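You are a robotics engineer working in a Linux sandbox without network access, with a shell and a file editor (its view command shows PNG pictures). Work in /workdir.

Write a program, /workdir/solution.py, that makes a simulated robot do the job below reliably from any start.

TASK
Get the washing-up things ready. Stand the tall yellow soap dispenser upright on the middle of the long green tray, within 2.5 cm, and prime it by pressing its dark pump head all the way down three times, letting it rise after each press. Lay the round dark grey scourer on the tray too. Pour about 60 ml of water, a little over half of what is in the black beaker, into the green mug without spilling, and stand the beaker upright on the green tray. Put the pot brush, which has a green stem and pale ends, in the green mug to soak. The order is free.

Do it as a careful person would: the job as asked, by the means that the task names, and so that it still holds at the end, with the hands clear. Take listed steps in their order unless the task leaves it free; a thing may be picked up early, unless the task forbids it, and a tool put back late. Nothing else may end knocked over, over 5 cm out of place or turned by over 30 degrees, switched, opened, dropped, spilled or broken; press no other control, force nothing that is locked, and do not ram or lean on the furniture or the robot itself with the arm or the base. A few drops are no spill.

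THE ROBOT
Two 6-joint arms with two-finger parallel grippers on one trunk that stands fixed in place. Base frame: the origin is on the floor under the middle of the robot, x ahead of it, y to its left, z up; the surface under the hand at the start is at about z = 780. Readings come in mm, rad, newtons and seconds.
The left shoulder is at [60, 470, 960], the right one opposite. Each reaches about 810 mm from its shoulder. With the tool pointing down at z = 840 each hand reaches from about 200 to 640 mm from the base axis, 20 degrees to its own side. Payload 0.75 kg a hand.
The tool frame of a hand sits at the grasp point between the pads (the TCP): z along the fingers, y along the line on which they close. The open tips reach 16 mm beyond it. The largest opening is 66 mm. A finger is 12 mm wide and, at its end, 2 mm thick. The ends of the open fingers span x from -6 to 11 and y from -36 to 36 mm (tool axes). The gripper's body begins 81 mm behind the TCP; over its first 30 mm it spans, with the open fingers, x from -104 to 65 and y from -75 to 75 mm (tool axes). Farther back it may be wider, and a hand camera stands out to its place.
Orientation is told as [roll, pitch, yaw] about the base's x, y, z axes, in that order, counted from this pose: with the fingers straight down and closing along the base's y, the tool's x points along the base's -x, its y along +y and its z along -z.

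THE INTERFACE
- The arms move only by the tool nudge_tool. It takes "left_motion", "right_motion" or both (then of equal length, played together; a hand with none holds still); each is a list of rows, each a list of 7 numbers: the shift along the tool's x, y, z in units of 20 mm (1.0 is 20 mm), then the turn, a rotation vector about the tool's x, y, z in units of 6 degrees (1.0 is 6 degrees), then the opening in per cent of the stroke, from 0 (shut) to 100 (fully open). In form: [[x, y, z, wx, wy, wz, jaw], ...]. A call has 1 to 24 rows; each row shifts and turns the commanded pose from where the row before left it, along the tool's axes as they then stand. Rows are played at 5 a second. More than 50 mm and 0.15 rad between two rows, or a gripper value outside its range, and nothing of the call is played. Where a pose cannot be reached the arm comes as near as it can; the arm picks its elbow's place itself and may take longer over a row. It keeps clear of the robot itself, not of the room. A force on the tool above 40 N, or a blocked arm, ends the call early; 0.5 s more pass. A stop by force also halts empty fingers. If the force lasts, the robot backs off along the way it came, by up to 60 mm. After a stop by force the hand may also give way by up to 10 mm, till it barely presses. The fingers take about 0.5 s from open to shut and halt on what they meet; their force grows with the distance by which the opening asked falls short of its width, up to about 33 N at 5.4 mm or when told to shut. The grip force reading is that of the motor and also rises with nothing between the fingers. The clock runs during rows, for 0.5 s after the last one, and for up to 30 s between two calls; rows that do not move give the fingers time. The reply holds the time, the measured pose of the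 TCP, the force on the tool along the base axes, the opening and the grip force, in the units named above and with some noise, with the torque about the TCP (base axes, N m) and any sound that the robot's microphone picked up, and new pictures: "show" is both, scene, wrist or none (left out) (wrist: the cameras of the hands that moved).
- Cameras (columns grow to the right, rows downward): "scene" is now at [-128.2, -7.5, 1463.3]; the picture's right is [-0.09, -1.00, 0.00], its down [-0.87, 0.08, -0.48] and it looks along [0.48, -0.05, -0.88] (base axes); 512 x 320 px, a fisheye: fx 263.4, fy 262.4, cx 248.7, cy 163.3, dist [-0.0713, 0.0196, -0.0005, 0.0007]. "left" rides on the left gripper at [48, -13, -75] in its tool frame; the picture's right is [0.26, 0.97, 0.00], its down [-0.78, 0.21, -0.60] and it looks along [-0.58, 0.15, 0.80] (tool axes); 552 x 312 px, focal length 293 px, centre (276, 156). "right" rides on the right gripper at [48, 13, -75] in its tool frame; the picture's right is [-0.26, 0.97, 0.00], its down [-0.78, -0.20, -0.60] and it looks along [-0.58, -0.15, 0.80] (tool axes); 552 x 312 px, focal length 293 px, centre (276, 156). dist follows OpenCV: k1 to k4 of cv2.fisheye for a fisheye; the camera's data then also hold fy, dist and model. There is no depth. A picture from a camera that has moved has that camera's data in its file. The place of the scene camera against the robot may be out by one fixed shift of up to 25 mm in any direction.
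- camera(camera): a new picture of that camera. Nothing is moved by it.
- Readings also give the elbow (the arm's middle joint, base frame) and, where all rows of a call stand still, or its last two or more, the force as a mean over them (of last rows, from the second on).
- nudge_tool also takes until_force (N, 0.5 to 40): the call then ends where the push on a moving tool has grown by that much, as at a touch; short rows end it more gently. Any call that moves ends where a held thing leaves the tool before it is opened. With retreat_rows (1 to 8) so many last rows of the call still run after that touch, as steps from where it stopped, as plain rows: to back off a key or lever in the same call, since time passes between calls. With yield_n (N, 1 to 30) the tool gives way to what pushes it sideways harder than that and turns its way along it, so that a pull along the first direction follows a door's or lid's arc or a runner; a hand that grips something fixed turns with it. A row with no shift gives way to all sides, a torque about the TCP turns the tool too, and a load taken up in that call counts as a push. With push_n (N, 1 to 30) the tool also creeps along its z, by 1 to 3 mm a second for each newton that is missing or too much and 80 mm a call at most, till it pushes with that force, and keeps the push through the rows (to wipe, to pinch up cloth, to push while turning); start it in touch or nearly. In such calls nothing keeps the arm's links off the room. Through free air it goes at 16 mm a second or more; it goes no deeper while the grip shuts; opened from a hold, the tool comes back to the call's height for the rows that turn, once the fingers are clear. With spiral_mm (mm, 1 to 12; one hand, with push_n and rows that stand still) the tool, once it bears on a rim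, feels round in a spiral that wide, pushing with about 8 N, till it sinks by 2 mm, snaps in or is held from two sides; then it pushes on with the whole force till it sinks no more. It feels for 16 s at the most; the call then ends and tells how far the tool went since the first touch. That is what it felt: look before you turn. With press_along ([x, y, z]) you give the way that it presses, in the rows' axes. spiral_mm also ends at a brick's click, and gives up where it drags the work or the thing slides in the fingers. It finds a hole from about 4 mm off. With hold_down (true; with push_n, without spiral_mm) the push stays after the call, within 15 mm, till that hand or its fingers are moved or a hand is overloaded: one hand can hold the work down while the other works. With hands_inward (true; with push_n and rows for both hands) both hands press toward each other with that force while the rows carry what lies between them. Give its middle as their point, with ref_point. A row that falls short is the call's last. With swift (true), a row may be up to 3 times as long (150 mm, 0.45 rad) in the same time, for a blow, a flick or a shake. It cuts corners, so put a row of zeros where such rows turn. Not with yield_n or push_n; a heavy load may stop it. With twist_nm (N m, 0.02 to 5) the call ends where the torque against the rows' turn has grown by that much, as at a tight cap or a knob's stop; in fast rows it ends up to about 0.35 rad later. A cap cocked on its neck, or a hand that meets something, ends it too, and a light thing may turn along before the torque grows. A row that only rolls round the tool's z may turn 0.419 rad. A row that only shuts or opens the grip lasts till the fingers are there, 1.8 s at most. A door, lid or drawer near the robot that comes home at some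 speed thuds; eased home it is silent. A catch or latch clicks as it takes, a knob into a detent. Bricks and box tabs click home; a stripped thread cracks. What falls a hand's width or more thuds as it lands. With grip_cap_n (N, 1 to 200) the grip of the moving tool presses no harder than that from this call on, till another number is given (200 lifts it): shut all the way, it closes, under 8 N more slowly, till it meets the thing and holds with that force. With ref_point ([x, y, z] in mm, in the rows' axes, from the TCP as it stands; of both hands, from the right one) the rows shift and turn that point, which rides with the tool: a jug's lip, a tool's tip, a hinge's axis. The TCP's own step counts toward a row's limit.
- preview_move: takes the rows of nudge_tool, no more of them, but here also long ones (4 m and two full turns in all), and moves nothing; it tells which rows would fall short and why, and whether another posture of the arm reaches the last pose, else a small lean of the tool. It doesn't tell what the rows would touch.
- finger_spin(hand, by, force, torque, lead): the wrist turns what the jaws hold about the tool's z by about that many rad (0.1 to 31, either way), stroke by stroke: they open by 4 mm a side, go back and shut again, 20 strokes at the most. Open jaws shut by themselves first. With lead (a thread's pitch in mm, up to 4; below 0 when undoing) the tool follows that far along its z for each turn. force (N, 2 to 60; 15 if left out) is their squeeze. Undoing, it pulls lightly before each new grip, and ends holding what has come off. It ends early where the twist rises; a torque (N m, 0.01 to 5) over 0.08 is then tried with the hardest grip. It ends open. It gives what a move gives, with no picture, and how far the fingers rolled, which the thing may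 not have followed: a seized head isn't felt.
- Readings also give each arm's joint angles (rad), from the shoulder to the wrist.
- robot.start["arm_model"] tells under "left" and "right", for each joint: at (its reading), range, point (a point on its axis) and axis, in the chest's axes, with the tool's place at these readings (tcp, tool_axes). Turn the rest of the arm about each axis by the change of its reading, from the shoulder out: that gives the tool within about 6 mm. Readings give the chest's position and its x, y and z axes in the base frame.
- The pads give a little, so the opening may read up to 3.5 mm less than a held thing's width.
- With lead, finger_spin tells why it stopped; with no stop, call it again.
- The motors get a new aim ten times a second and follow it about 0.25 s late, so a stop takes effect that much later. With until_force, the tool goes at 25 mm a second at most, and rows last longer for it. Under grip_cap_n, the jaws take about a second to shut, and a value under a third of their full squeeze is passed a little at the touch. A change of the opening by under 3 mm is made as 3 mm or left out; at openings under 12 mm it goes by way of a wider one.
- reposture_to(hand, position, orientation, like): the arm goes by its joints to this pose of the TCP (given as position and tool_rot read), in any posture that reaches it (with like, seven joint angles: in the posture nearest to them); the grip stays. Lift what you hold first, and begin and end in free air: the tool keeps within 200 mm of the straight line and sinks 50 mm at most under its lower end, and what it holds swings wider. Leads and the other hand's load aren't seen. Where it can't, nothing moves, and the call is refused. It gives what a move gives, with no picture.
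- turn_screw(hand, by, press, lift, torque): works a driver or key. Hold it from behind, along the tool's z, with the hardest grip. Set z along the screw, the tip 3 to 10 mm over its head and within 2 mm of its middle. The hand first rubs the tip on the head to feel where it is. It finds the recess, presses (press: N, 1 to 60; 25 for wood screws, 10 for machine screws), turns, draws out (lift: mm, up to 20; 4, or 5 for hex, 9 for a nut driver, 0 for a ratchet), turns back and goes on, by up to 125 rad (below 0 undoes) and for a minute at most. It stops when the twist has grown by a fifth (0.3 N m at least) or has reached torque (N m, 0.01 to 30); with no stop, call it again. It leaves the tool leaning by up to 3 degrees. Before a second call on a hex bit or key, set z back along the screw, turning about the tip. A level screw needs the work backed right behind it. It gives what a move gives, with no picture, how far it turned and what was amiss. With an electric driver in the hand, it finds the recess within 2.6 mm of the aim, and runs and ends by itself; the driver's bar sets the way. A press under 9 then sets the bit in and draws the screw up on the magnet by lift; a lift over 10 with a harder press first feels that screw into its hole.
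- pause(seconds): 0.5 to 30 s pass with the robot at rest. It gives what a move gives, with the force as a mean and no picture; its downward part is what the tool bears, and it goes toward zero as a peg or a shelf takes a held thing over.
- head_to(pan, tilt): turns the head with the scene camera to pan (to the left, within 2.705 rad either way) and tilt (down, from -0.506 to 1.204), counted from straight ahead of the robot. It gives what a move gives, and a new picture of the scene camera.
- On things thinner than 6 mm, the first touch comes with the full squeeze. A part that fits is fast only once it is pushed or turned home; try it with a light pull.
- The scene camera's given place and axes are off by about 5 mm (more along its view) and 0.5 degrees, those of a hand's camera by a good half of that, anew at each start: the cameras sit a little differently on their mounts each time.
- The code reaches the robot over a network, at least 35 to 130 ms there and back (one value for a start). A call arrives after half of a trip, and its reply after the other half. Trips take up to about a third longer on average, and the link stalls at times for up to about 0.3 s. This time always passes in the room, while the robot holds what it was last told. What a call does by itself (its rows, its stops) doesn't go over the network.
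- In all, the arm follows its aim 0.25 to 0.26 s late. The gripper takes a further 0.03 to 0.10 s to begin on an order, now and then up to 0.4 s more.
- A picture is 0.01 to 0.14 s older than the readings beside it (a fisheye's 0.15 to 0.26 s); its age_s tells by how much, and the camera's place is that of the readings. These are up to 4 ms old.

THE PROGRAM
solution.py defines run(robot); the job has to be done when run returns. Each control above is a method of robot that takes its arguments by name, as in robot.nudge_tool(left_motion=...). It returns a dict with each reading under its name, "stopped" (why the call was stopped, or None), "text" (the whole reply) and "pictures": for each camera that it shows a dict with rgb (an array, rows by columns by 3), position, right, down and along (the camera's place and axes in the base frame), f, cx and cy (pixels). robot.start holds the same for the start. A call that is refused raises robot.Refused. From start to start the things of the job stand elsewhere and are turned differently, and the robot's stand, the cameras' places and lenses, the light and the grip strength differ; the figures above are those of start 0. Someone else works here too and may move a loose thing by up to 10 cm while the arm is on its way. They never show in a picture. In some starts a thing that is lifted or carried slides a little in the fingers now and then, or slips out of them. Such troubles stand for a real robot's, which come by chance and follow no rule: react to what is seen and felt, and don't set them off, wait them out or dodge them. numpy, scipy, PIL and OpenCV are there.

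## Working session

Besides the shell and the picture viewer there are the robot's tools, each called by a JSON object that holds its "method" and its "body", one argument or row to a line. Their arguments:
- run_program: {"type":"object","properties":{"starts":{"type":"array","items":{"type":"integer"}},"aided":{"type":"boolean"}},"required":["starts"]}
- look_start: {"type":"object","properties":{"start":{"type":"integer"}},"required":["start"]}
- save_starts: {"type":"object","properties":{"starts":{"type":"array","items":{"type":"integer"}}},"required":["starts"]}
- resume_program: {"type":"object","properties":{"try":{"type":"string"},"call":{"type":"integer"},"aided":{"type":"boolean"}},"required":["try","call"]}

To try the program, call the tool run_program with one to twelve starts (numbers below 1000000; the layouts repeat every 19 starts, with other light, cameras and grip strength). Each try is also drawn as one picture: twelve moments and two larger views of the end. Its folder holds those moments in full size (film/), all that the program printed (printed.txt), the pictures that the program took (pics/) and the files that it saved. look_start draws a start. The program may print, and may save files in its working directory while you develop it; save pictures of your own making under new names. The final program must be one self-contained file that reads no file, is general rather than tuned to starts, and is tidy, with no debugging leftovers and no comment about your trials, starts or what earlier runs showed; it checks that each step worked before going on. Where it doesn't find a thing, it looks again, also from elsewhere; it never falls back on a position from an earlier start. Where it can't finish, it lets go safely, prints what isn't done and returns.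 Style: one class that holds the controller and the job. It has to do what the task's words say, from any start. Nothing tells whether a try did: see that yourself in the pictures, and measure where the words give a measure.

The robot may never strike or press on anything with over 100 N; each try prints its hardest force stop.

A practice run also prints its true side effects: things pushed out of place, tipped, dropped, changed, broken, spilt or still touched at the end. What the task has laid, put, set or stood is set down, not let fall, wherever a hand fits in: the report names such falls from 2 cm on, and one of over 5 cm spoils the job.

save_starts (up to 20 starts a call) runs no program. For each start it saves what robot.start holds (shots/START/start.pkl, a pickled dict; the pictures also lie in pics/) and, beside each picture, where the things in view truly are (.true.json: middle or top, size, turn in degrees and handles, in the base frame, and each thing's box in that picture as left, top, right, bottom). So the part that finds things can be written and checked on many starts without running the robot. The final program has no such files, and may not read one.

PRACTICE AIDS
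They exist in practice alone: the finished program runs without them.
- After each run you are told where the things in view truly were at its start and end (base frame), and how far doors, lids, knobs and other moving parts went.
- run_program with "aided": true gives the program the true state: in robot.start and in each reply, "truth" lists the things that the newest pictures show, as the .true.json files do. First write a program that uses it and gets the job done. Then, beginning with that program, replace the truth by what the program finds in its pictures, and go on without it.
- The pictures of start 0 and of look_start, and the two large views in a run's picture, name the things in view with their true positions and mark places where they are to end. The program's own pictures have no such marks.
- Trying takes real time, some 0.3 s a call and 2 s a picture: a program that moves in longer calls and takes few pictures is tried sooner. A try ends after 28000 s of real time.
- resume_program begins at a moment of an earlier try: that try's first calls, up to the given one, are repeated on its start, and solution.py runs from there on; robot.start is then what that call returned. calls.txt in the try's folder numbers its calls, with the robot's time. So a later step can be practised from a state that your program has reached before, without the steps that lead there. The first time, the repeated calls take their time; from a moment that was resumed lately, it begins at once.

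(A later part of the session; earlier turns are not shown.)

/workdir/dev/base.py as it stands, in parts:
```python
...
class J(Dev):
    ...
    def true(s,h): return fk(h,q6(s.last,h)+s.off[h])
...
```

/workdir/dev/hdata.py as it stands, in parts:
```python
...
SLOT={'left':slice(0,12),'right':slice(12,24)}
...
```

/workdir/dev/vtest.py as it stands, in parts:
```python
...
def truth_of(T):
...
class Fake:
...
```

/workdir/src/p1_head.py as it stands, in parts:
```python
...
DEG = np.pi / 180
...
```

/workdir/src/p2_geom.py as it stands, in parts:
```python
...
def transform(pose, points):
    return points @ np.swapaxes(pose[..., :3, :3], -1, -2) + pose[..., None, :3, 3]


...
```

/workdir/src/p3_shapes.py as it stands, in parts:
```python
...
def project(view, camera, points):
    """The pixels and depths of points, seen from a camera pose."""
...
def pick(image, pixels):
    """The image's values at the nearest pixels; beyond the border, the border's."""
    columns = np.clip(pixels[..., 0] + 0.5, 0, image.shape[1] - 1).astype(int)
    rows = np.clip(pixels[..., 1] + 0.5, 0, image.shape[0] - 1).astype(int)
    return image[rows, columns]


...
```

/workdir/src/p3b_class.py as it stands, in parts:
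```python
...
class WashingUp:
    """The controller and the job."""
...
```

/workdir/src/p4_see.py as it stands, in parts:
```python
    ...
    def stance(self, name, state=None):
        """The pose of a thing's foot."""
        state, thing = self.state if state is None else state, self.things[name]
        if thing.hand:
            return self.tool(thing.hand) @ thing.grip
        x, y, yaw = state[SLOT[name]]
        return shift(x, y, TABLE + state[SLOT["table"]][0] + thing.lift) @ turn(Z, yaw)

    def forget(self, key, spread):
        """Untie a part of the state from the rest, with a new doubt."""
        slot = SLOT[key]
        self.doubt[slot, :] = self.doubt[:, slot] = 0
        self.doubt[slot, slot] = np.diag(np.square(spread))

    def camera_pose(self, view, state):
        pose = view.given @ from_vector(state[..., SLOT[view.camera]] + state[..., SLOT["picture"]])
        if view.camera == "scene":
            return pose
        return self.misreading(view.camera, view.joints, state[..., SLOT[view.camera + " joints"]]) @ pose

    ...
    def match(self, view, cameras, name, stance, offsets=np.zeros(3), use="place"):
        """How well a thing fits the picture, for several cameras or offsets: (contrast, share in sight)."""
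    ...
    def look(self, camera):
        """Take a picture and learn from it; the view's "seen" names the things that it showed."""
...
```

```bash
cd /workdir; cat src/p5_move*; cat dev/vtest.py; cat dev/hdata.py
```

```text
    # Moving

    def joints(self, hand):
        """The joint angles as they read."""
        return np.delete(self.readings[hand + "_joint angles"], 2)

    def joint_errors(self, hand):
        return self.state[SLOT[hand + " joints"]]

    def pose_at(self, hand, joints):
        """Where the tool truly is when the joints read so."""
        return forward(hand, joints + self.joint_errors(hand))

    def misreading(self, hand, joints, errors):
        """What takes a pose on the hand from where it reads to where it is."""
        return forward(hand, joints + errors) @ np.linalg.inv(forward(hand, joints))

    def read_pose(self, hand):
        roll, pitch, yaw = self.readings[hand + "_tool_rot"]
        return shift(self.readings[hand + "_position"]) @ turn(Z, yaw) @ turn(Y, pitch) @ turn(X, roll) @ turn(Y, np.pi)

    def tool(self, hand):
        return self.misreading(hand, self.joints(hand), self.joint_errors(hand)) @ self.read_pose(hand)

    def solve(self, hand, poses, bend):
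        """The joint readings that truly bring the tool to these poses; NaN where none do."""
        joints = inverse(hand, poses, bend) - self.joint_errors(hand)
        joints[~np.all((joints > JOINT_LOW + 0.04) & (joints < JOINT_HIGH - 0.04), -1)] = np.nan
        return joints

    def follow(self, hand, poses, joints):
        """The joint path through poses that goes on from joints without a jump, or None."""
        path = []
        for options in np.stack([self.solve(hand, poses, bend) for bend in (1, -1)], 1):
            gaps = np.nan_to_num(np.abs(options - joints).max(1), nan=np.inf)
            if gaps.min() > 1.6:
                return None
            joints = options[gaps.argmin()]
            path.append(joints)

    def commands_for(self, hand, path):
        """The commands under which the soft joints follow a path."""
        arm, commands = self.arms[hand], []
        reaches = np.linalg.norm((place_of(forward(hand, path)) - SHOULDER[hand])[:, :2], axis=1)
        for before, joints, reach in zip([self.joints(hand), *path], path, reaches):
            arm.sliding = np.clip(arm.sliding + (joints - before) / (0.2 * DEG), -1, 1)
            command = (joints + arm.trim[0] - reach * SAG_BY_REACH
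                       + arm.sliding * (arm.trim[1] + FRICTION + reach * FRICTION_BY_REACH))
            commands.append(np.clip(command, JOINT_LOW + 0.01, JOINT_HIGH - 0.01))
        return np.array(commands)

    def send(self, hand, commands, **options):
        """Play joint commands, one a row; tell whether all were played."""
        arm = self.arms[hand]
        limit = 3 if options.get("swift") else 1
        poses = [forward(hand, arm.command)]
        for start, end in zip([arm.command, *commands], commands):
            step = to_vector(np.linalg.inv(poses[-1]) @ forward(hand, end))
            count = int(max(np.linalg.norm(step[:3]) / 46, np.linalg.norm(step[3:]) / 0.14) / limit) + 1
            poses.extend(forward(hand, np.linspace(start, end, count + 1)[1:]))
        steps = to_vector(np.linalg.inv(poses[:-1]) @ np.array(poses[1:])) / np.repeat([20, 6 * DEG], 3)
        rows = np.column_stack([steps, np.full(len(steps), arm.jaw)]).tolist()
        for first in range(0, len(rows), 24):
            self.readings = self.robot.nudge_tool(**{hand + "_motion": rows[first:first + 24]}, **options)
            if self.readings["stopped"] or any("out of reach" in key for key in self.readings):
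                arm.command, arm.sliding = self.joints(hand), np.zeros(6)
                return False
        arm.command = commands[-1]
        return True

    def glide(self, hand, path, pace, free=True):
        """Follow a joint path at pace (mm a row), easing in and out; in free air, learn from the miss."""
        path = refine(np.vstack([self.joints(hand), path]), 0.02)
        poses = forward(hand, path)
        steps = to_vector(np.linalg.inv(poses[:-1]) @ poses[1:])
        effort = np.max([np.linalg.norm(steps[:, :3], axis=1) / pace,
                         np.linalg.norm(steps[:, 3:], axis=1) / (0.04 + 0.002 * pace),
                         np.abs(np.diff(path, axis=0)).max(1) / 0.13], 0)
        rows = np.r_[0, np.cumsum(effort + 1e-6)]
        marks = np.linspace(0, rows[-1], int(rows[-1] / 19) + 2)
        for start, end in zip(marks, marks[1:]):
            count = int(end - start) + (3 if end - start > 2 else 2)
            speeds = np.minimum(np.minimum(np.arange(count), np.arange(count)[::-1]) + 0.7, 3)
            progress = start + (end - start) * np.cumsum(speeds) / speeds.sum()
            piece = np.column_stack([np.interp(progress, rows, angles) for angles in path.T])
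            if not self.send(hand, self.commands_for(hand, piece)):
                return False
        if free:
            arm, miss = self.arms[hand], path[-1] - self.joints(hand)
            if abs(path[-1, 4]) < 10 * DEG:
                miss[[3, 5]] = (miss[3] + miss[5]) / 4
            miss = np.clip(miss, -1.5 * DEG, 1.5 * DEG)
            arm.trim = np.clip(arm.trim + [0.6 * miss, 0.25 * miss * arm.sliding], *TRIM_RANGE)
        return True

    def move_to(self, hand, pose, pace=14, within=None, free=True):
        """Move straight to a pose; with within, go on correcting till the tool is that near."""
        for _ in range(4):
            path = self.follow(hand, between(self.tool(hand), pose), self.joints(hand))
            if path is None:
                raise Setback(f"the {hand} hand cannot reach its goal")
            played = self.glide(hand, path, pace, free)
            miss = np.linalg.norm(place_of(self.tool(hand)) - place_of(pose))
            if played and (within is None or miss < within):
                return
            if not played and not free:
                break
        if not played or miss > 4 * within:
            raise Setback(f"the {hand} hand is held up")

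    def set_jaw(self, hand, width):
        """Open or shut the fingers to a width, and tell the width that they come to."""
        arm = self.arms[hand]
        arm.jaw = float(np.clip(100 * width / OPENING, 0, 100))
        self.send(hand, np.tile(arm.command, (3, 1)))
        return self.readings[hand + "_width"]

    def rest_joints(self, hand):
        return self.solve(hand, aimed([290, 470 * SIDE[hand], TABLE + 400], 0, np.pi / 2), 1)

    def wake(self, hand):
        """Bring an arm to its resting pose, from where its commands are counted."""
        joints = self.rest_joints(hand)
        pose = forward(hand, joints)
        self.readings = self.robot.reposture_to(hand=hand, position=place_of(pose).tolist(), orientation=[0.0] * 3,
                                                like=np.insert(joints, 2, 0).tolist())
        self.arms[hand].command = joints
import sys,pickle,glob,time,os
sys.path.insert(0,'/workdir/dev')
src=''.join(open('/workdir/src/'+f).read() for f in sorted(os.listdir('/workdir/src')) if f.endswith('.py'))
exec(compile(src,'all','exec'))
np.set_printoptions(precision=1,suppress=True,linewidth=200)
TN={'soap dispenser':'dispenser','sponge tray':'tray','tea mug':'mug','beaker':'beaker','pot brush':'brush','steel scourer':'scourer'}
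def truth_of(T):
    out={}
    for t in T:
        if t['name'] in TN:
            n=TN[t['name']]; c=np.array(t['centre'][:2],float); y=t['yaw']*DEG
            if n=='mug': c-=15*np.array([np.cos(y),np.sin(y)])
            if n=='dispenser': y-=np.pi/2
            out[n]=np.r_[c,y]
    return out
class Fake:
    def __init__(s,first): s.start=first
    def camera(s,camera): return s.reply
def overlay(w,view,state=None,scale=1):
    state=w.state if state is None else state
    im=np.uint8(255*(view.rgb[...,::-1]/255)**.75).copy(); im=cv2.resize(im,None,fx=scale,fy=scale,interpolation=cv2.INTER_CUBIC); cam=w.camera_pose(view,state)
    e=cv2.resize(np.uint8(view.owner==6),None,fx=scale,fy=scale,interpolation=0); im[(e-cv2.erode(e,None))>0]=(0,0,255)
    for n in w.things:
        if not w.things[n].found: continue
        for use in('place','turn'):
            for col,P,N,m in w.outline(view,cam,n,w.stance(n,state),use,90):
                u,d=project(view,cam,P)
                for p,v in zip(u,w.in_sight(view,n,u,d)):
                    if v: im[int((p[1]+.5)*scale),int((p[0]+.5)*scale)]=(255,255,0) if n in view.seen else (255,0,255)
    return im
def replay(d,verbose=True,keep=None):
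    L=pickle.load(open(d+'/log.pkl','rb')); r=Fake(L[0][3]); w=WashingUp(r); T={}; ims=[]
    for tag,c,rep,rd in L:
        T.update(truth_of(rep['truth'])); r.reply=rep; w.readings=rd; t=time.time(); v=w.look(c); dt=time.time()-t
        cam=w.camera_pose(v,w.state)
        s=' '.join('%s%s%.2f/%.1f'%(n[:3],' ' if n in v.seen else '!',*w.match(v,cam,n,w.stance(n))) for n in PARTS if w.things[n].found and w.match(v,cam,n,w.stance(n))[1]>.2)
        if verbose: print(f'  {c:5s} {tag:6s} {dt:.1f}s',s)
        ims.append(overlay(w,v))
        if keep is not None: keep.append((w,v,w.state.copy(),T,tag))
    def ye(n): e=(w.state[SLOT[n]][2]-T[n][2])/DEG; p=180 if n in('tray','brush') else 360; return (e+p/2)%p-p/2
    E=np.array([w.state[SLOT[n]][:2]-T[n][:2] for n in PARTS])
    print(d[-11:],'mean',E.mean(0),'rel',' '.join(f'{n[:3]}{e}' for n,e in zip(PARTS,E-E.mean(0))),'yaw',[round(ye(n)) for n in('tray','dispenser','mug','brush')],'z',w.state[SLOT['table']])
    return w,ims
if __name__=='__main__':
    from mont import mont
    for d in sys.argv[1:]:
        w,ims=replay(d,len(sys.argv)<4); mont(ims,'/workdir/m0.png',3,1)

import pickle
SLOT={'left':slice(0,12),'right':slice(12,24)}
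TRIM_RANGE=(np.array([[-3*DEG],[-.5*DEG]]),np.array([[3*DEG],[1.5*DEG]]))
class Setback(Exception): pass
def run(robot):
    s=W(); s.robot=robot; s.readings=robot.start; s.state=np.zeros(24); log=[]; moves=[]
    s.arms={h:SimpleNamespace(command=None,sliding=np.zeros(6),trim=np.zeros((2,6)),jaw=100.) for h in HANDS}
    g0=s.glide
    def glide(hand,path,pace,free=True):
        r0=s.joints(hand); ok=g0(hand,path,pace,free); a=s.arms[hand]
        moves.append(dict(h=hand,r0=r0,aim=np.array(path[-1]),r=s.joints(hand),cmd=a.command.copy(),sl=a.sliding.copy(),trim=a.trim.copy(),ok=ok)); return ok
    s.glide=glide
    for h in HANDS: s.wake(h)
    r=robot.head_to(pan=0.0,tilt=HEAD_TILT); s.readings=r; log.append(('scene','scene',r,r))
    T={t['name']:np.array(t['centre'],float) for t in r['truth']}
    def cam(c,tag): r=robot.camera(camera=c); log.append((tag,c,r,s.readings))
    def view(h,p,dist,el,az,tag,through=None):
        C=np.array([48,-13*SIDE[h],-75.]); ray=unit(np.array([-.58,.1*SIDE[h],.8])) if through is None else unit(np.array([0,0,16.])-C)
        for d in (0,-8,-16,-24):
            P=aimed([0,0,0],bearing(h,p)+az*DEG,(el+d)*DEG+np.arctan2(-ray[0],ray[2])); P=shift(p-P[:3,:3]@(C+ray*dist))@P
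            q=s.solve(h,P,1)
            if not np.isnan(q).any() and q[2]>.6: break
        else: return
        up=s.solve(h,shift(0,0,max(0,1110-P[2,3]))@P,1)
        if P[2,3]<1100:
            D=T.get('soap dispenser'); w=P[:3,3]-SHOULDER[h]; u=unit(w[:2]); o=D[:2]-SHOULDER[h][:2]; al=np.clip(o@u,0,np.linalg.norm(w[:2]))
            if np.linalg.norm(o-al*u)<170 or np.linalg.norm(D[:2]-p[:2])<170:
                return view(h,p,dist+25,el,az,tag,through)
        if P[2,3]<1100 and not np.isnan(up).any(): s.glide(h,up[None],35)
        s.glide(h,q[None],35); s.move_to(h,P); cam(h,tag)
        if P[2,3]<1100 and not np.isnan(up).any(): s.glide(h,up[None],35)
    m=lambda *n: np.mean([T[k] for k in n],0)*[1,1,0]+[0,0,800]
    try:
        view('left',m('soap dispenser','beaker','sponge tray'),480,60,0,'survey')
        view('left',m('tea mug','beaker'),430,62,-25,'survey')
        view('left',m('beaker')+[0,0,50],190,72,0,'level',1)
        cam('scene','arm')
        s.glide('left',s.rest_joints('left')[None],35)
        view('right',m('steel scourer','pot brush','sponge tray'),450,60,0,'survey')
        view('right',m('tea mug','pot brush'),400,62,25,'survey')
        view('right',m('tea mug')+[0,0,50],190,72,0,'level',1)
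        view('right',m('pot brush')+[0,0,50],250,55,0,'near',1)
        cam('scene','arm')
    finally:
        pickle.dump(log,open('log.pkl','wb')); pickle.dump(moves,open('moves.pkl','wb'))
```

```bash
cd /workdir; python dev/vtest.py runs/014_start* 2>&1 | tail -20; python dev/vtest.py runs/013_start0
```

```text
014_start11 mean [4.7 4.1] rel tra[-1.4  2. ] dis[-0.2  3.3] mug[-0.2 -1.9] bea[-0.8  1.7] bru[ 2.2 -2. ] sco[ 0.4 -3.1] yaw [1, 12, 4, -1] z [-1.1]
014_start13 mean [-1.7  0.9] rel tra[1.2 1.8] dis[0.7 2.9] mug[0.4 0.6] bea[-0.6  3.5] bru[ 1.2 -5.8] sco[-2.8 -2.9] yaw [-1, -3, -3, -2] z [-4.]
014_start15 mean [ 5.5 -4.8] rel tra[-0.4 -3. ] dis[5.6 3.6] mug[-0.9  0.2] bea[0.3 1.4] bru[-1.9  0.9] sco[-2.7 -3.1] yaw [0, 21, -5, 1] z [-0.]
014_start18 mean [-1.1  5.1] rel tra[-1.3 -0.2] dis[-0.6  4.3] mug[ 0.4 -0.2] bea[-1.7  1. ] bru[ 3.2 -1.8] sco[ 0.1 -3.1] yaw [1, 8, 1, 0] z [-2.2]
/014_start2 mean [-1.4  3.3] rel tra[0.9 0.9] dis[-1.1  3.4] mug[-0.4 -1.2] bea[-2.7  4.7] bru[ 1.7 -2.4] sco[ 1.7 -5.3] yaw [0, 0, 2, -1] z [-4.]
/014_start5 mean [2.1 8.1] rel tra[0.2 1.1] dis[1.2 3.9] mug[-1.5 -1.9] bea[-0.2  1.3] bru[ 0.5 -0.5] sco[-0.1 -3.9] yaw [-1, -6, -1, -1] z [-0.7]
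/014_start7 mean [4.8 6. ] rel tra[-1.4 -0.2] dis[4.  5.5] mug[ 0.  -0.4] bea[0.1 1.6] bru[-0.3 -2.8] sco[-2.5 -3.7] yaw [0, 11, 4, 0] z [3.]
/014_start8 mean [21.4 99.1] rel tra[-30.8 -99. ] dis[-30.1 -96.6] mug[ -29.3 -100.9] bea[-31.7 -98.3] bru[ -20.8 -109.9] sco[142.8 504.7] yaw [1, 7, -6, 2] z [-4.]
  scene scene  1.1s tra 0.91/0.9 dis 0.87/1.0 mug 0.86/1.0 bea 0.73/1.0 bru 0.75/1.0 sco 0.82/1.0
  left  survey 0.6s tra 0.85/1.0 dis 0.76/0.8 bea 0.68/0.7
  left  survey 0.3s tra 0.80/0.3 dis 0.82/1.0 mug 0.81/1.0 bea 0.67/1.0 bru 0.83/0.8 sco 0.96/1.0
  left  level  0.3s tra 0.93/0.6 dis 0.59/0.4 mug 0.47/0.3 bea 0.56/1.0 sco 0.96/0.8
  scene arm    0.3s tra 0.95/0.5 dis 0.80/0.9 mug 0.83/1.0 bea 0.69/0.8 bru 0.80/1.0 sco 0.89/1.0
  right survey 0.6s tra 0.88/1.0 dis 0.26/0.3 mug 0.83/0.5 bea 0.58/1.0 bru 0.69/0.5 sco 0.91/1.0
  right survey 0.2s mug 0.67/1.0 bea 0.58/0.5 bru 0.93/1.0
  right level  0.2s mug 0.67/0.8 bea 0.61/0.7 sco 0.66/0.3
  right near   0.4s tra 0.89/0.6 dis 0.34/0.2 mug 0.69/1.0 bea 0.54/0.4 bru 0.68/1.0 sco 0.63/1.0
  scene arm    0.3s tra 0.78/0.9 dis 0.88/1.0 mug 0.85/1.0 bea 0.72/1.0 bru 0.79/1.0 sco 0.85/1.0
/013_start0 mean [-2.7  6.1] rel tra[ 1.9 10.2] dis[3.1 1.6] mug[-1.1 -2.5] bea[ 0.7 -1.3] bru[-3.2 -3.6] sco[-1.4 -4.3] yaw [0, -14, 2, 1] z [-1.]
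```

View /workdir/m0.png

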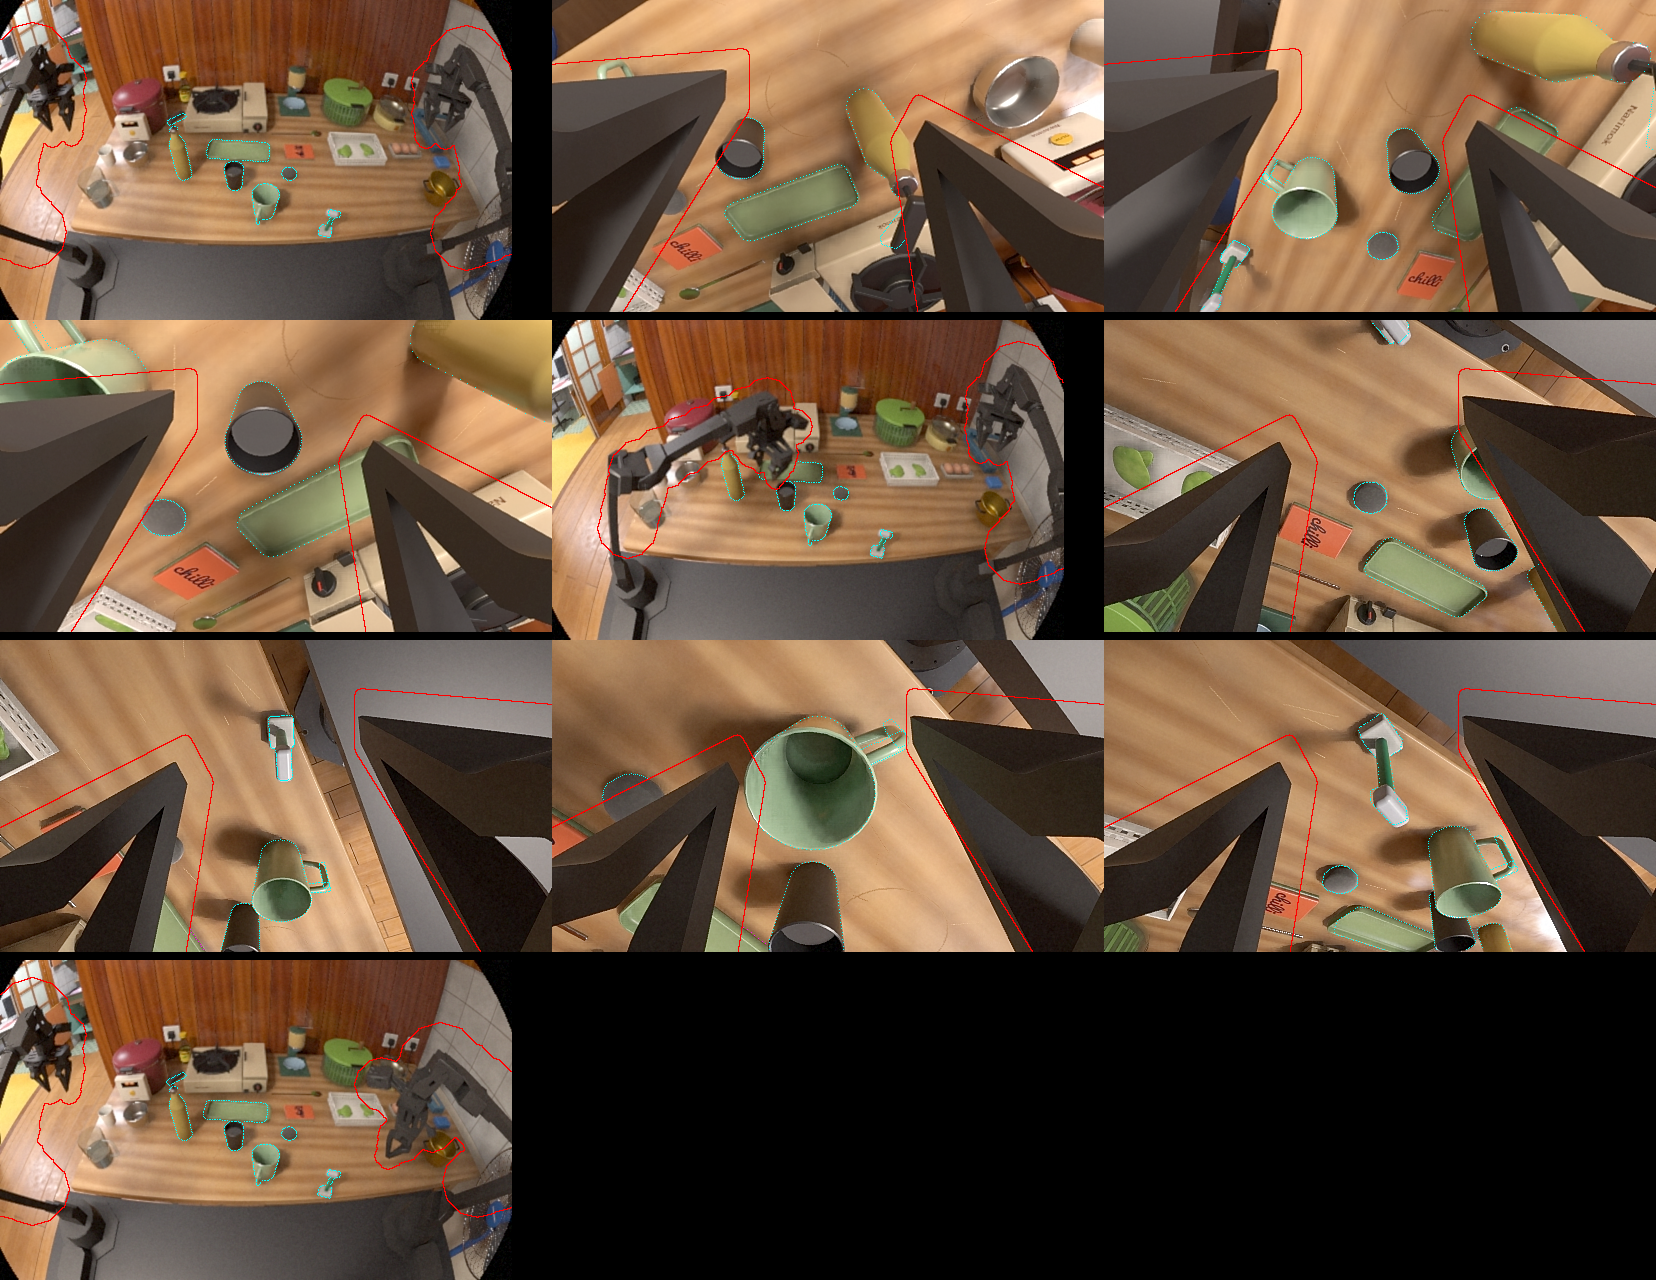

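```bash
cd /workdir; python dev/vtest.py runs/014_start8; python - <<'E'
import cv2
im=cv2.imread('/workdir/m0.png'); cv2.imwrite('/workdir/m0.png',cv2.resize(im[:320,:1104],None,fx=1.5,fy=1.5))
E
ls shots | wc -l; ls shots | tr '\n' ' '; cat dev/mont.py
```

```text
  scene scene  1.2s tra 0.96/1.0 dis 0.69/0.9 mug 0.83/1.0 bea 0.75/1.0 bru 0.82/1.0 sco 0.69/0.6
  left  survey 0.5s tra 0.94/1.0 dis 0.66/0.7 bea 0.63/1.0
  left  survey 0.2s tra 0.95/0.4 dis 0.78/0.8 mug 0.87/1.0 bea 0.63/1.0 sco 0.28/0.8
  left  level  0.2s tra 0.92/1.0 dis 0.49/0.5 mug 0.63/0.3 bea 0.61/1.0
  scene arm    0.3s tra 0.94/1.0 dis 0.65/0.7 mug 0.86/1.0 bea 0.77/0.9 bru 0.83/1.0
  right survey 0.5s tra 0.79/1.0 bru 0.90/1.0
  right survey 0.2s tra 0.94/0.6 mug 0.64/1.0 bru 0.83/0.9
  right level  0.2s tra!0.05/0.4 mug 0.67/0.9 bea!0.05/0.2 sco!-0.08/1.0
  right near   0.2s tra 0.88/0.5 bru 0.74/1.0
  scene arm    0.3s tra 0.94/1.0 dis 0.73/0.9 mug 0.81/1.0 bea 0.75/0.9 bru 0.79/1.0 sco 0.62/0.7
/014_start8 mean [21.4 99.1] rel tra[-30.8 -99. ] dis[-30.1 -96.6] mug[ -29.3 -100.9] bea[-31.7 -98.3] bru[ -20.8 -109.9] sco[142.8 504.7] yaw [1, 7, -6, 2] z [-4.]
19
0 1 10 11 12 13 14 15 16 17 18 2 3 4 5 6 7 8 9 import sys,cv2,numpy as np
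def mont(files,out,cols=3,s=1.0,gamma=1.0):
    ims=[]
    for f in files:
        im=cv2.imread(f) if isinstance(f,str) else f.copy()
        im=(255*(im/255.)**gamma).astype(np.uint8)
        c=np.zeros((320,552,3),np.uint8); c[:im.shape[0],:im.shape[1]]=im[:320,:552]
        c=cv2.resize(c,None,fx=s,fy=s,interpolation=cv2.INTER_CUBIC if s>1 else cv2.INTER_AREA)
        if isinstance(f,str): cv2.putText(c,f.split('/')[-1][:-4],(4,14),0,0.5,(255,255,0),1)
        ims.append(c)
    while len(ims)%cols: ims.append(ims[0]*0)
    cv2.imwrite(out,np.vstack([np.hstack(ims[i:i+cols]) for i in range(0,len(ims),cols)]))
if __name__=='__main__':
    mont(sys.argv[3:],'/workdir/m0.png',int(sys.argv[1]),float(sys.argv[2]))
```

View /workdir/m0.png

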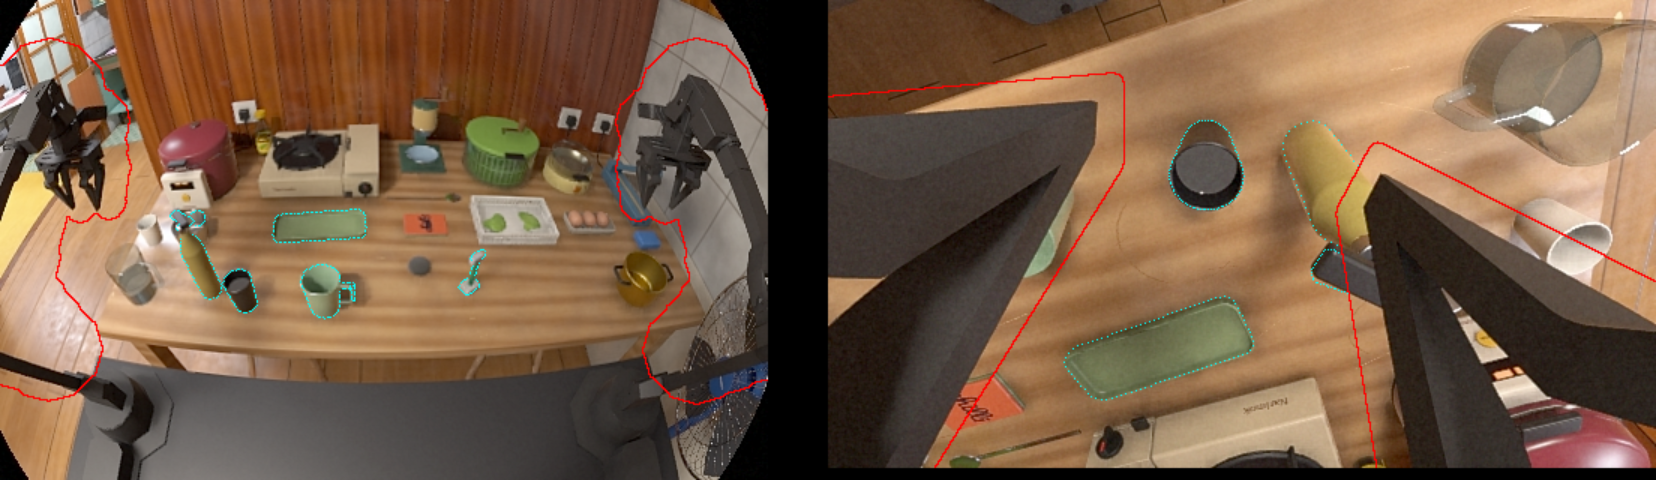

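{"method": "save_starts", "body": {
  "starts": [19,20,21,22,23,24,25,26,27,28,29,30,31,32,33,34,35,36,37,38]
}}

```text
shots/19: start.pkl, pics/000_scene.true.json, pics/000_right.true.json, pics/000_left.true.json
shots/20: start.pkl, pics/000_scene.true.json, pics/000_right.true.json, pics/000_left.true.json
shots/21: start.pkl, pics/000_scene.true.json, pics/000_right.true.json, pics/000_left.true.json
shots/22: start.pkl, pics/000_scene.true.json, pics/000_right.true.json, pics/000_left.true.json
shots/23: start.pkl, pics/000_scene.true.json, pics/000_right.true.json, pics/000_left.true.json
shots/24: start.pkl, pics/000_scene.true.json, pics/000_right.true.json, pics/000_left.true.json
shots/25: start.pkl, pics/000_scene.true.json, pics/000_right.true.json, pics/000_left.true.json
shots/26: start.pkl, pics/000_scene.true.json, pics/000_right.true.json, pics/000_left.true.json
shots/27: start.pkl, pics/000_scene.true.json, pics/000_right.true.json, pics/000_left.true.json
shots/28: start.pkl, pics/000_scene.true.json, pics/000_right.true.json, pics/000_left.true.json
shots/29: start.pkl, pics/000_scene.true.json, pics/000_right.true.json, pics/000_left.true.json
shots/30: start.pkl, pics/000_scene.true.json, pics/000_right.true.json, pics/000_left.true.json
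shots/31: start.pkl, pics/000_scene.true.json, pics/000_right.true.json, pics/000_left.true.json
shots/32: start.pkl, pics/000_scene.true.json, pics/000_right.true.json, pics/000_left.true.json
shots/33: start.pkl, pics/000_scene.true.json, pics/000_right.true.json, pics/000_left.true.json
shots/34: start.pkl, pics/000_scene.true.json, pics/000_right.true.json, pics/000_left.true.json
shots/35: start.pkl, pics/000_scene.true.json, pics/000_right.true.json, pics/000_left.true.json
shots/36: start.pkl, pics/000_scene.true.json, pics/000_right.true.json, pics/000_left.true.json
shots/37: start.pkl, pics/000_scene.true.json, pics/000_right.true.json, pics/000_left.true.json
shots/38: start.pkl, pics/000_scene.true.json, pics/000_right.true.json, pics/000_left.true.json
```

{"method": "save_starts", "body": {
  "starts": [39,40,41,42,43,44,45,46,47,48,49,50,51,52,53,54,55,56,57,58]
}}

```text
shots/39: start.pkl, pics/000_scene.true.json, pics/000_right.true.json, pics/000_left.true.json
shots/40: start.pkl, pics/000_scene.true.json, pics/000_right.true.json, pics/000_left.true.json
shots/41: start.pkl, pics/000_scene.true.json, pics/000_right.true.json, pics/000_left.true.json
shots/42: start.pkl, pics/000_scene.true.json, pics/000_right.true.json, pics/000_left.true.json
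shots/43: start.pkl, pics/000_scene.true.json, pics/000_right.true.json, pics/000_left.true.json
shots/44: start.pkl, pics/000_scene.true.json, pics/000_right.true.json, pics/000_left.true.json
shots/45: start.pkl, pics/000_scene.true.json, pics/000_right.true.json, pics/000_left.true.json
shots/46: start.pkl, pics/000_scene.true.json, pics/000_right.true.json, pics/000_left.true.json
shots/47: start.pkl, pics/000_scene.true.json, pics/000_right.true.json, pics/000_left.true.json
shots/48: start.pkl, pics/000_scene.true.json, pics/000_right.true.json, pics/000_left.true.json
shots/49: start.pkl, pics/000_scene.true.json, pics/000_right.true.json, pics/000_left.true.json
shots/50: start.pkl, pics/000_scene.true.json, pics/000_right.true.json, pics/000_left.true.json
shots/51: start.pkl, pics/000_scene.true.json, pics/000_right.true.json, pics/000_left.true.json
shots/52: start.pkl, pics/000_scene.true.json, pics/000_right.true.json, pics/000_left.true.json
shots/53: start.pkl, pics/000_scene.true.json, pics/000_right.true.json, pics/000_left.true.json
shots/54: start.pkl, pics/000_scene.true.json, pics/000_right.true.json, pics/000_left.true.json
shots/55: start.pkl, pics/000_scene.true.json, pics/000_right.true.json, pics/000_left.true.json
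shots/56: start.pkl, pics/000_scene.true.json, pics/000_right.true.json, pics/000_left.true.json
shots/57: start.pkl, pics/000_scene.true.json, pics/000_right.true.json, pics/000_left.true.json
shots/58: start.pkl, pics/000_scene.true.json, pics/000_right.true.json, pics/000_left.true.json
```

```bash
cd /workdir; ls shots/3 shots/3/pics; python - <<'E'
import json,pickle
print(open('/workdir/shots/3/pics/000_scene.true.json').read()[:1500])
s=pickle.load(open('/workdir/shots/3/start.pkl','rb')); print(list(s.keys()))
E
```

```text
shots/3:
pics
start.pkl

shots/3/pics:
000_left.json
000_left.png
000_left.true.json
000_right.json
000_right.png
000_right.true.json
000_scene.json
000_scene.png
000_scene.true.json
{"time_s": 0.0, "things": [{"name": "soap dispenser", "centre": [565.0, 284.0, 887.0], "size": [56.0, 56.0, 215.0], "yaw": 19.0, "tilt": 0, "foot_top_z": [780.0, 995.0], "box": [264, 8, 284, 59]}, {"name": "sponge tray", "centre": [630.0, 60.0, 788.0], "size": [240.0, 95.0, 16.0], "yaw": 79.0, "tilt": 0, "foot_top_z": [780.0, 796.0], "box": [300, 44, 364, 86]}, {"name": "soap pump", "centre": [571.0, 268.0, 1024.0], "handles": [[565.0, 284.0, 1031.0]], "moves": "slides", "axis": [0.0, 0.0, -1.0], "now": -0.0, "shut_open": [0.0, 14.0], "box": [272, 0, 292, 11]}, {"name": "steel scourer", "centre": [490.0, -185.0, 793.0], "size": [55.0, 55.0, 26.0], "yaw": -165.0, "tilt": 0, "foot_top_z": [780.0, 806.0], "box": [378, 107, 393, 122]}, {"name": "beaker", "centre": [348.0, 230.0, 823.0], "size": [64.0, 61.0, 85.0], "yaw": -21.0, "tilt": 0, "foot_top_z": [780.0, 865.0], "box": [251, 74, 274, 105]}, {"name": "tea mug", "centre": [334.0, 21.0, 828.0], "size": [110.0, 76.0, 95.0], "yaw": 146.0, "tilt": 0, "foot_top_z": [780.0, 875.0], "box": [309, 93, 345, 133]}, {"name":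 "pot brush", "centre": [304.0, -181.0, 839.0], "size": [42.0, 32.0, 118.0], "yaw": -110.0, "tilt": 0, "foot_top_z": [780.0, 898.0], "box": [368, 133, 394, 165]}, {"name": "floor fan vanes", "centre": [12.0, -686.0, 990.0], "moves": "turns", "axis": [-0.34, -0.94, 0.0], "pivot": [3.0, -711.0, 990.0], "now": 0.0, "shut_open": [0.0, 180.0], "box": [434, 231, 524, 375]}, {"name": "small pot", "centre": [400.0, -700.0, 81
['stopped', 'text', 't', 'left_position', 'left_tool_rot', 'left_force', 'left_torque', 'left_width', 'left_grasp_force', 'left_joint angles', 'left_elbow', 'right_position', 'right_tool_rot', 'right_force', 'right_torque', 'right_width', 'right_grasp_force', 'right_joint angles', 'right_elbow', 'chest position', 'chest axes', 'head pan, tilt', 'pictures', 'arm_model']
```

```bash
cd /workdir; cat > dev/cfit.py <<'E'
from vtest import *
import json
def seed(w,T):
    for n,v in T.items():
        w.things[n].found=True; w.things[n].votes=np.zeros(36); w.state[SLOT[n]]=v; w.forget(n,[.7,.7,.02])
    w.forget('table',[.5])
def gather(w,v,out,tag):
    cam=w.camera_pose(v,w.state); sh=v.shades-w.wood[v.camera]; allm=np.zeros(v.owner.shape,np.uint8)
    rs=np.random.default_rng(0)
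    for k,n in enumerate(PARTS):
        if n not in v.seen: continue
        if w.match(v,cam,n,w.stance(n))[0]<.3: continue
        for p in PARTS[n]:
            if not p.colour or (p.use=='turn' and n=='mug'): continue
            u,d=project(v,cam,transform(w.stance(n),p.points))
            if d.min()<20: continue
            m=np.zeros(v.owner.shape,np.uint8); cv2.fillConvexPoly(m,np.int32(np.clip(cv2.convexHull(np.float32(u)),-5000,5000).round()),1)
            m=cv2.erode(m,None,iterations=1 if v.camera=='scene' else 2)&(v.owner==k)&(v.depth>0)
            x=sh[m>0]
            if len(x)>4: out.append((p.colour,n,v.camera,tag,x[rs.integers(len(x),size=150)]))
    for name,sel in (('wood',(np.abs(w.cells[:,1]+30)<330)&(w.cells[:,0]>300)&(w.cells[:,0]<520)),('far',(np.abs(w.cells[:,1])>400)|(w.cells[:,0]>620))):
        u,d=project(v,cam,w.cells[sel]); ok=(d>0)&(pick(v.owner,u)<0)&(pick(v.depth,u)>0); x=pick(sh,u[ok])
        if len(x)>40: out.append((name,name,v.camera,tag,x[rs.integers(len(x),size=300)]))
if __name__=='__main__':
    out=[]; ims=[]
    for s in range(59):
        st=pickle.load(open(f'/workdir/shots/{s}/start.pkl','rb')); T={}
        for c in('scene','left','right'): T.update(truth_of(json.load(open(f'/workdir/shots/{s}/pics/000_{c}.true.json'))['things']))
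        r=Fake(st); r.reply=st; w=WashingUp(r); seed(w,T)
        w.hunt=lambda *a:(0,0,None)
        for c in('scene','left','right'):
            v=w.look(c); gather(w,v,out,s)
    for d in sorted(glob.glob('/workdir/runs/01[34]_*')):
        L=pickle.load(open(d+'/log.pkl','rb')); r=Fake(L[0][3]); w=WashingUp(r); seed(w,truth_of(L[0][2]['truth'])); w.hunt=lambda *a:(0,0,None)
        for tag,c,rep,rd in L:
            r.reply=rep; w.readings=rd; v=w.look(c); gather(w,v,out,d)
        print(d[-11:],'scene',w.state[SLOT['scene']][:3],'L',w.state[SLOT['left joints']]/DEG,'R',w.state[SLOT['right joints']]/DEG)
    pickle.dump(out,open('/workdir/dev/col2.pkl','wb'))
E
time python dev/cfit.py; python - <<'E'
import pickle,numpy as np
np.set_printoptions(precision=2,suppress=True,linewidth=200)
D=pickle.load(open('/workdir/dev/col2.pkl','rb'))
for k in sorted({(d[0],d[1]) for d in D}):
  for cam in('scene','hand'):
    S=[d[4] for d in D if d[:2]==k and (d[2]=='scene')==(cam=='scene')]
    if S: M=np.array([np.median(s,0) for s in S]); A=np.vstack(S); print(k,cam,len(S),'med',np.median(A,0),'sd',A.std(0),'between',M.std(0))
E
```

```text
/013_start0 scene [-8.5 15.2 -8.1] L [ 1.   0.5 -0.4 -3.7  0.6 -1.6] R [-1.2 -0.  -0.6  1.6  3.1  1.2]
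014_start11 scene [ 1.4 22.4  4.9] L [-0.6  0.4 -0.6  0.8  0.6  0.6] R [-0.7 -1.1  0.4  3.1  0.   1.2]
014_start13 scene [14.8 -2.5 10.4] L [ 0.1  0.4 -1.3 -1.2  2.2 -3.5] R [ 1.3  0.6 -1.3 -3.7  2.5  1.8]
014_start15 scene [ 2.3  3.4 -2.3] L [ 0.3 -0.7  1.3 -0.6 -1.9  5.4] R [ 0.5 -0.3  0.2 -0.9 -0.9 -3.1]
014_start18 scene [-13.9   6.8  -9.5] L [ 0.7  0.9 -0.6 -2.8  0.3 -2.1] R [-0.5  0.3 -0.8  0.1  0.9  3.3]
/014_start2 scene [-11.4   3.7  -4.4] L [-1.4  0.7 -1.6  1.   3.3 -2. ] R [-0.2 -1.3  0.6 -0.3  0.8  0.5]
/014_start5 scene [15.9  7.9 -1. ] L [ 0.   0.4 -1.1 -3.3  2.8 -1.1] R [-2.3 -1.5  0.8  4.9  1.6 -0.5]
/014_start7 scene [ -3.8 -17.4  20. ] L [ 0.4 -0.9  0.9  0.5 -2.   1.1] R [-0.5  0.5 -1.2 -0.6  1.7 -1.8]
/014_start8 scene [ 9.  -6.9 -0.4] L [ 0.6  0.6 -1.2 -2.5  1.7 -4.8] R [ 0.3  0.2 -0.4 -2.7  1.7  0. ]
('black', 'beaker') scene 81 med [-0.06 -0.06 -1.01] sd [0.13 0.08 0.43] between [0.04 0.01 0.14]
('black', 'beaker') hand 88 med [-0.24 -0.05 -0.72] sd [0.12 0.07 0.57] between [0.08 0.03 0.34]
('black', 'dispenser') scene 56 med [-0.17 -0.1  -0.72] sd [0.14 0.1  0.45] between [0.09 0.06 0.38]
('black', 'dispenser') hand 41 med [-0.19 -0.09 -0.89] sd [0.1  0.1  0.47] between [0.05 0.03 0.39]
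('far', 'far') scene 86 med [-0.05 -0.   -0.06] sd [0.17 0.2  0.42] between [0.02 0.01 0.07]
('far', 'far') hand 173 med [-0.01  0.   -0.03] sd [0.19 0.22 0.43] between [0.03 0.01 0.08]
('green', 'mug') scene 83 med [-0.43  0.41  0.04] sd [0.11 0.12 0.29] between [0.03 0.02 0.08]
('green', 'mug') hand 83 med [-0.5   0.49 -0.02] sd [0.14 0.19 0.54] between [0.06 0.07 0.34]
('green', 'tray') scene 81 med [-0.43  0.52 -0.02] sd [0.05 0.05 0.18] between [0.01 0.01 0.1 ]
('green', 'tray') hand 105 med [-0.43  0.52 -0.01] sd [0.03 0.05 0.24] between [0.01 0.02 0.16]
('grey', 'scourer') scene 83 med [-0.24 -0.03 -0.49] sd [0.06 0.03 0.13] between [0.01 0.01 0.07]
('grey', 'scourer') hand 71 med [-0.27 -0.02 -0.41] sd [0.03 0.03 0.22] between [0.02 0.01 0.15]
('pale', 'brush') scene 140 med [-0.3  -0.02  0.38] sd [0.14 0.23 0.25] between [0.02 0.05 0.12]
('pale', 'brush') hand 147 med [-0.31 -0.02  0.46] sd [0.16 0.29 0.38] between [0.02 0.03 0.2 ]
('stem', 'brush') scene 70 med [-0.74  0.92 -0.32] sd [0.22 0.41 0.29] between [0.08 0.12 0.09]
('stem', 'brush') hand 72 med [-0.6   0.78 -0.28] sd [0.37 0.63 0.51] between [0.33 0.53 0.4 ]
('wood', 'wood') scene 86 med [0.01 0.01 0.03] sd [0.04 0.03 0.18] between [0.01 0.01 0.05]
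('wood', 'wood') hand 179 med [0.   0.01 0.06] sd [0.05 0.04 0.25] between [0.02 0.02 0.11]
('yellow', 'dispenser') scene 144 med [-0.09  0.36 -0.26] sd [0.06 0.19 0.28] between [0.02 0.15 0.12]
('yellow', 'dispenser') hand 115 med [-0.08  0.37 -0.25] sd [0.07 0.21 0.31] between [0.05 0.2  0.19]
real	1m40.755s
user	1m54.646s
sys	0m3.493s
```

```bash
cd /workdir; cat > dev/gmm.py <<'E'
import pickle,numpy as np,cv2
np.set_printoptions(precision=2,suppress=True,linewidth=200)
D=pickle.load(open('/workdir/dev/col2.pkl','rb'))
def em(A,K,out=.5):
    rs=np.random.default_rng(1); best=None
    for t in range(4):
        mu=np.median(A,0)+rs.normal(size=(K,3))*A.std(0)*.4; sd=np.tile(A.std(0)*.7,(K,1)); w=np.ones(K)/K*.9; wo=.1
        for it in range(60):
            p=w*np.exp(-.5*(((A[:,None]-mu)/sd)**2).sum(2))/sd.prod(1); po=wo*np.exp(-.5*(((A-[-.1,0,-.3])/[.4,.5,.8])**2).sum(1))/.16
            s=p.sum(1)+po+1e-30; r=p/s[:,None]; n=r.sum(0); mu=r.T@A/n[:,None]; sd=np.sqrt(r.T@A**2/n[:,None]-mu**2+1e-4); w=n/len(A); wo=1-w.sum()
        L=np.log(s).mean()
        if best is None or L>best[0]: best=(L,w,mu,sd)
    return best
pl=np.full((600,1200,3),255,np.uint8)
col={'wood':(60,120,200),'far':(200,200,200),'yellow':(0,220,220),'green':(0,200,0),'black':(0,0,0),'grey':(255,0,0),'pale':(255,0,255),'stem':(0,90,0)}
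for k in ('far','wood','yellow','green','black','pale','stem','grey'):
    A=np.vstack([d[4] for d in D if d[0]==k]); A=A[np.random.default_rng(0).integers(len(A),size=8000)]
    for K in (1,2):
        L,w,mu,sd=em(A,K); print(k,K,round(L,2),[(round(a,2),tuple(b.round(2).tolist()),tuple(c.round(2).tolist())) for a,b,c in zip(w.tolist(),mu,sd)])
    for a in A[:2500]:
        cv2.circle(pl,(int(400+a[0]*330),int(480-a[1]*330)),1,col[k]); cv2.circle(pl,(int(1000+a[0]*330),int(200-a[2]*150)),1,col[k])
cv2.imwrite('/workdir/m0.png',pl)
E
python dev/gmm.py
```

```text
far 1 3.9 [(0.84, (-0.06, -0.0, 0.01), (0.11, 0.05, 0.31))]
far 2 4.32 [(0.35, (-0.17, -0.0, 0.25), (0.08, 0.06, 0.25)), (0.48, (0.02, -0.0, -0.14), (0.03, 0.04, 0.22))]
wood 1 6.54 [(0.98, (0.0, 0.01, 0.03), (0.04, 0.04, 0.19))]
wood 2 6.86 [(0.5, (0.03, -0.0, -0.1), (0.03, 0.04, 0.17)), (0.48, (-0.02, 0.02, 0.17), (0.03, 0.04, 0.1))]
yellow 1 4.05 [(0.99, (-0.08, 0.29, -0.28), (0.06, 0.2, 0.29))]
yellow 2 4.56 [(0.43, (-0.11, 0.44, -0.09), (0.03, 0.06, 0.17)), (0.56, (-0.06, 0.18, -0.44), (0.07, 0.19, 0.26))]
green 1 4.58 [(0.84, (-0.44, 0.49, -0.01), (0.05, 0.07, 0.22))]
green 2 5.0 [(0.36, (-0.39, 0.43, -0.23), (0.12, 0.16, 0.45)), (0.63, (-0.45, 0.51, 0.02), (0.04, 0.03, 0.16))]
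black 1 3.83 [(0.97, (-0.15, -0.07, -0.89), (0.12, 0.07, 0.5))]
black 2 4.37 [(0.7, (-0.11, -0.07, -1.05), (0.11, 0.08, 0.51)), (0.28, (-0.27, -0.06, -0.52), (0.02, 0.03, 0.12))]
pale 1 5.1 [(0.77, (-0.3, -0.02, 0.44), (0.03, 0.04, 0.16))]
pale 2 5.48 [(0.19, (-0.21, -0.04, 0.12), (0.06, 0.03, 0.22)), (0.65, (-0.3, -0.02, 0.48), (0.02, 0.04, 0.12))]
stem 1 1.78 [(0.64, (-0.86, 1.07, -0.4), (0.2, 0.27, 0.2))]
stem 2 2.11 [(0.4, (-0.73, 0.91, -0.4), (0.11, 0.16, 0.24)), (0.25, (-1.06, 1.33, -0.4), (0.15, 0.18, 0.13))]
grey 1 6.89 [(0.99, (-0.24, -0.03, -0.46), (0.05, 0.03, 0.16))]
grey 2 7.41 [(0.26, (-0.17, -0.05, -0.56), (0.06, 0.03, 0.25)), (0.74, (-0.26, -0.02, -0.43), (0.02, 0.02, 0.13))]
```

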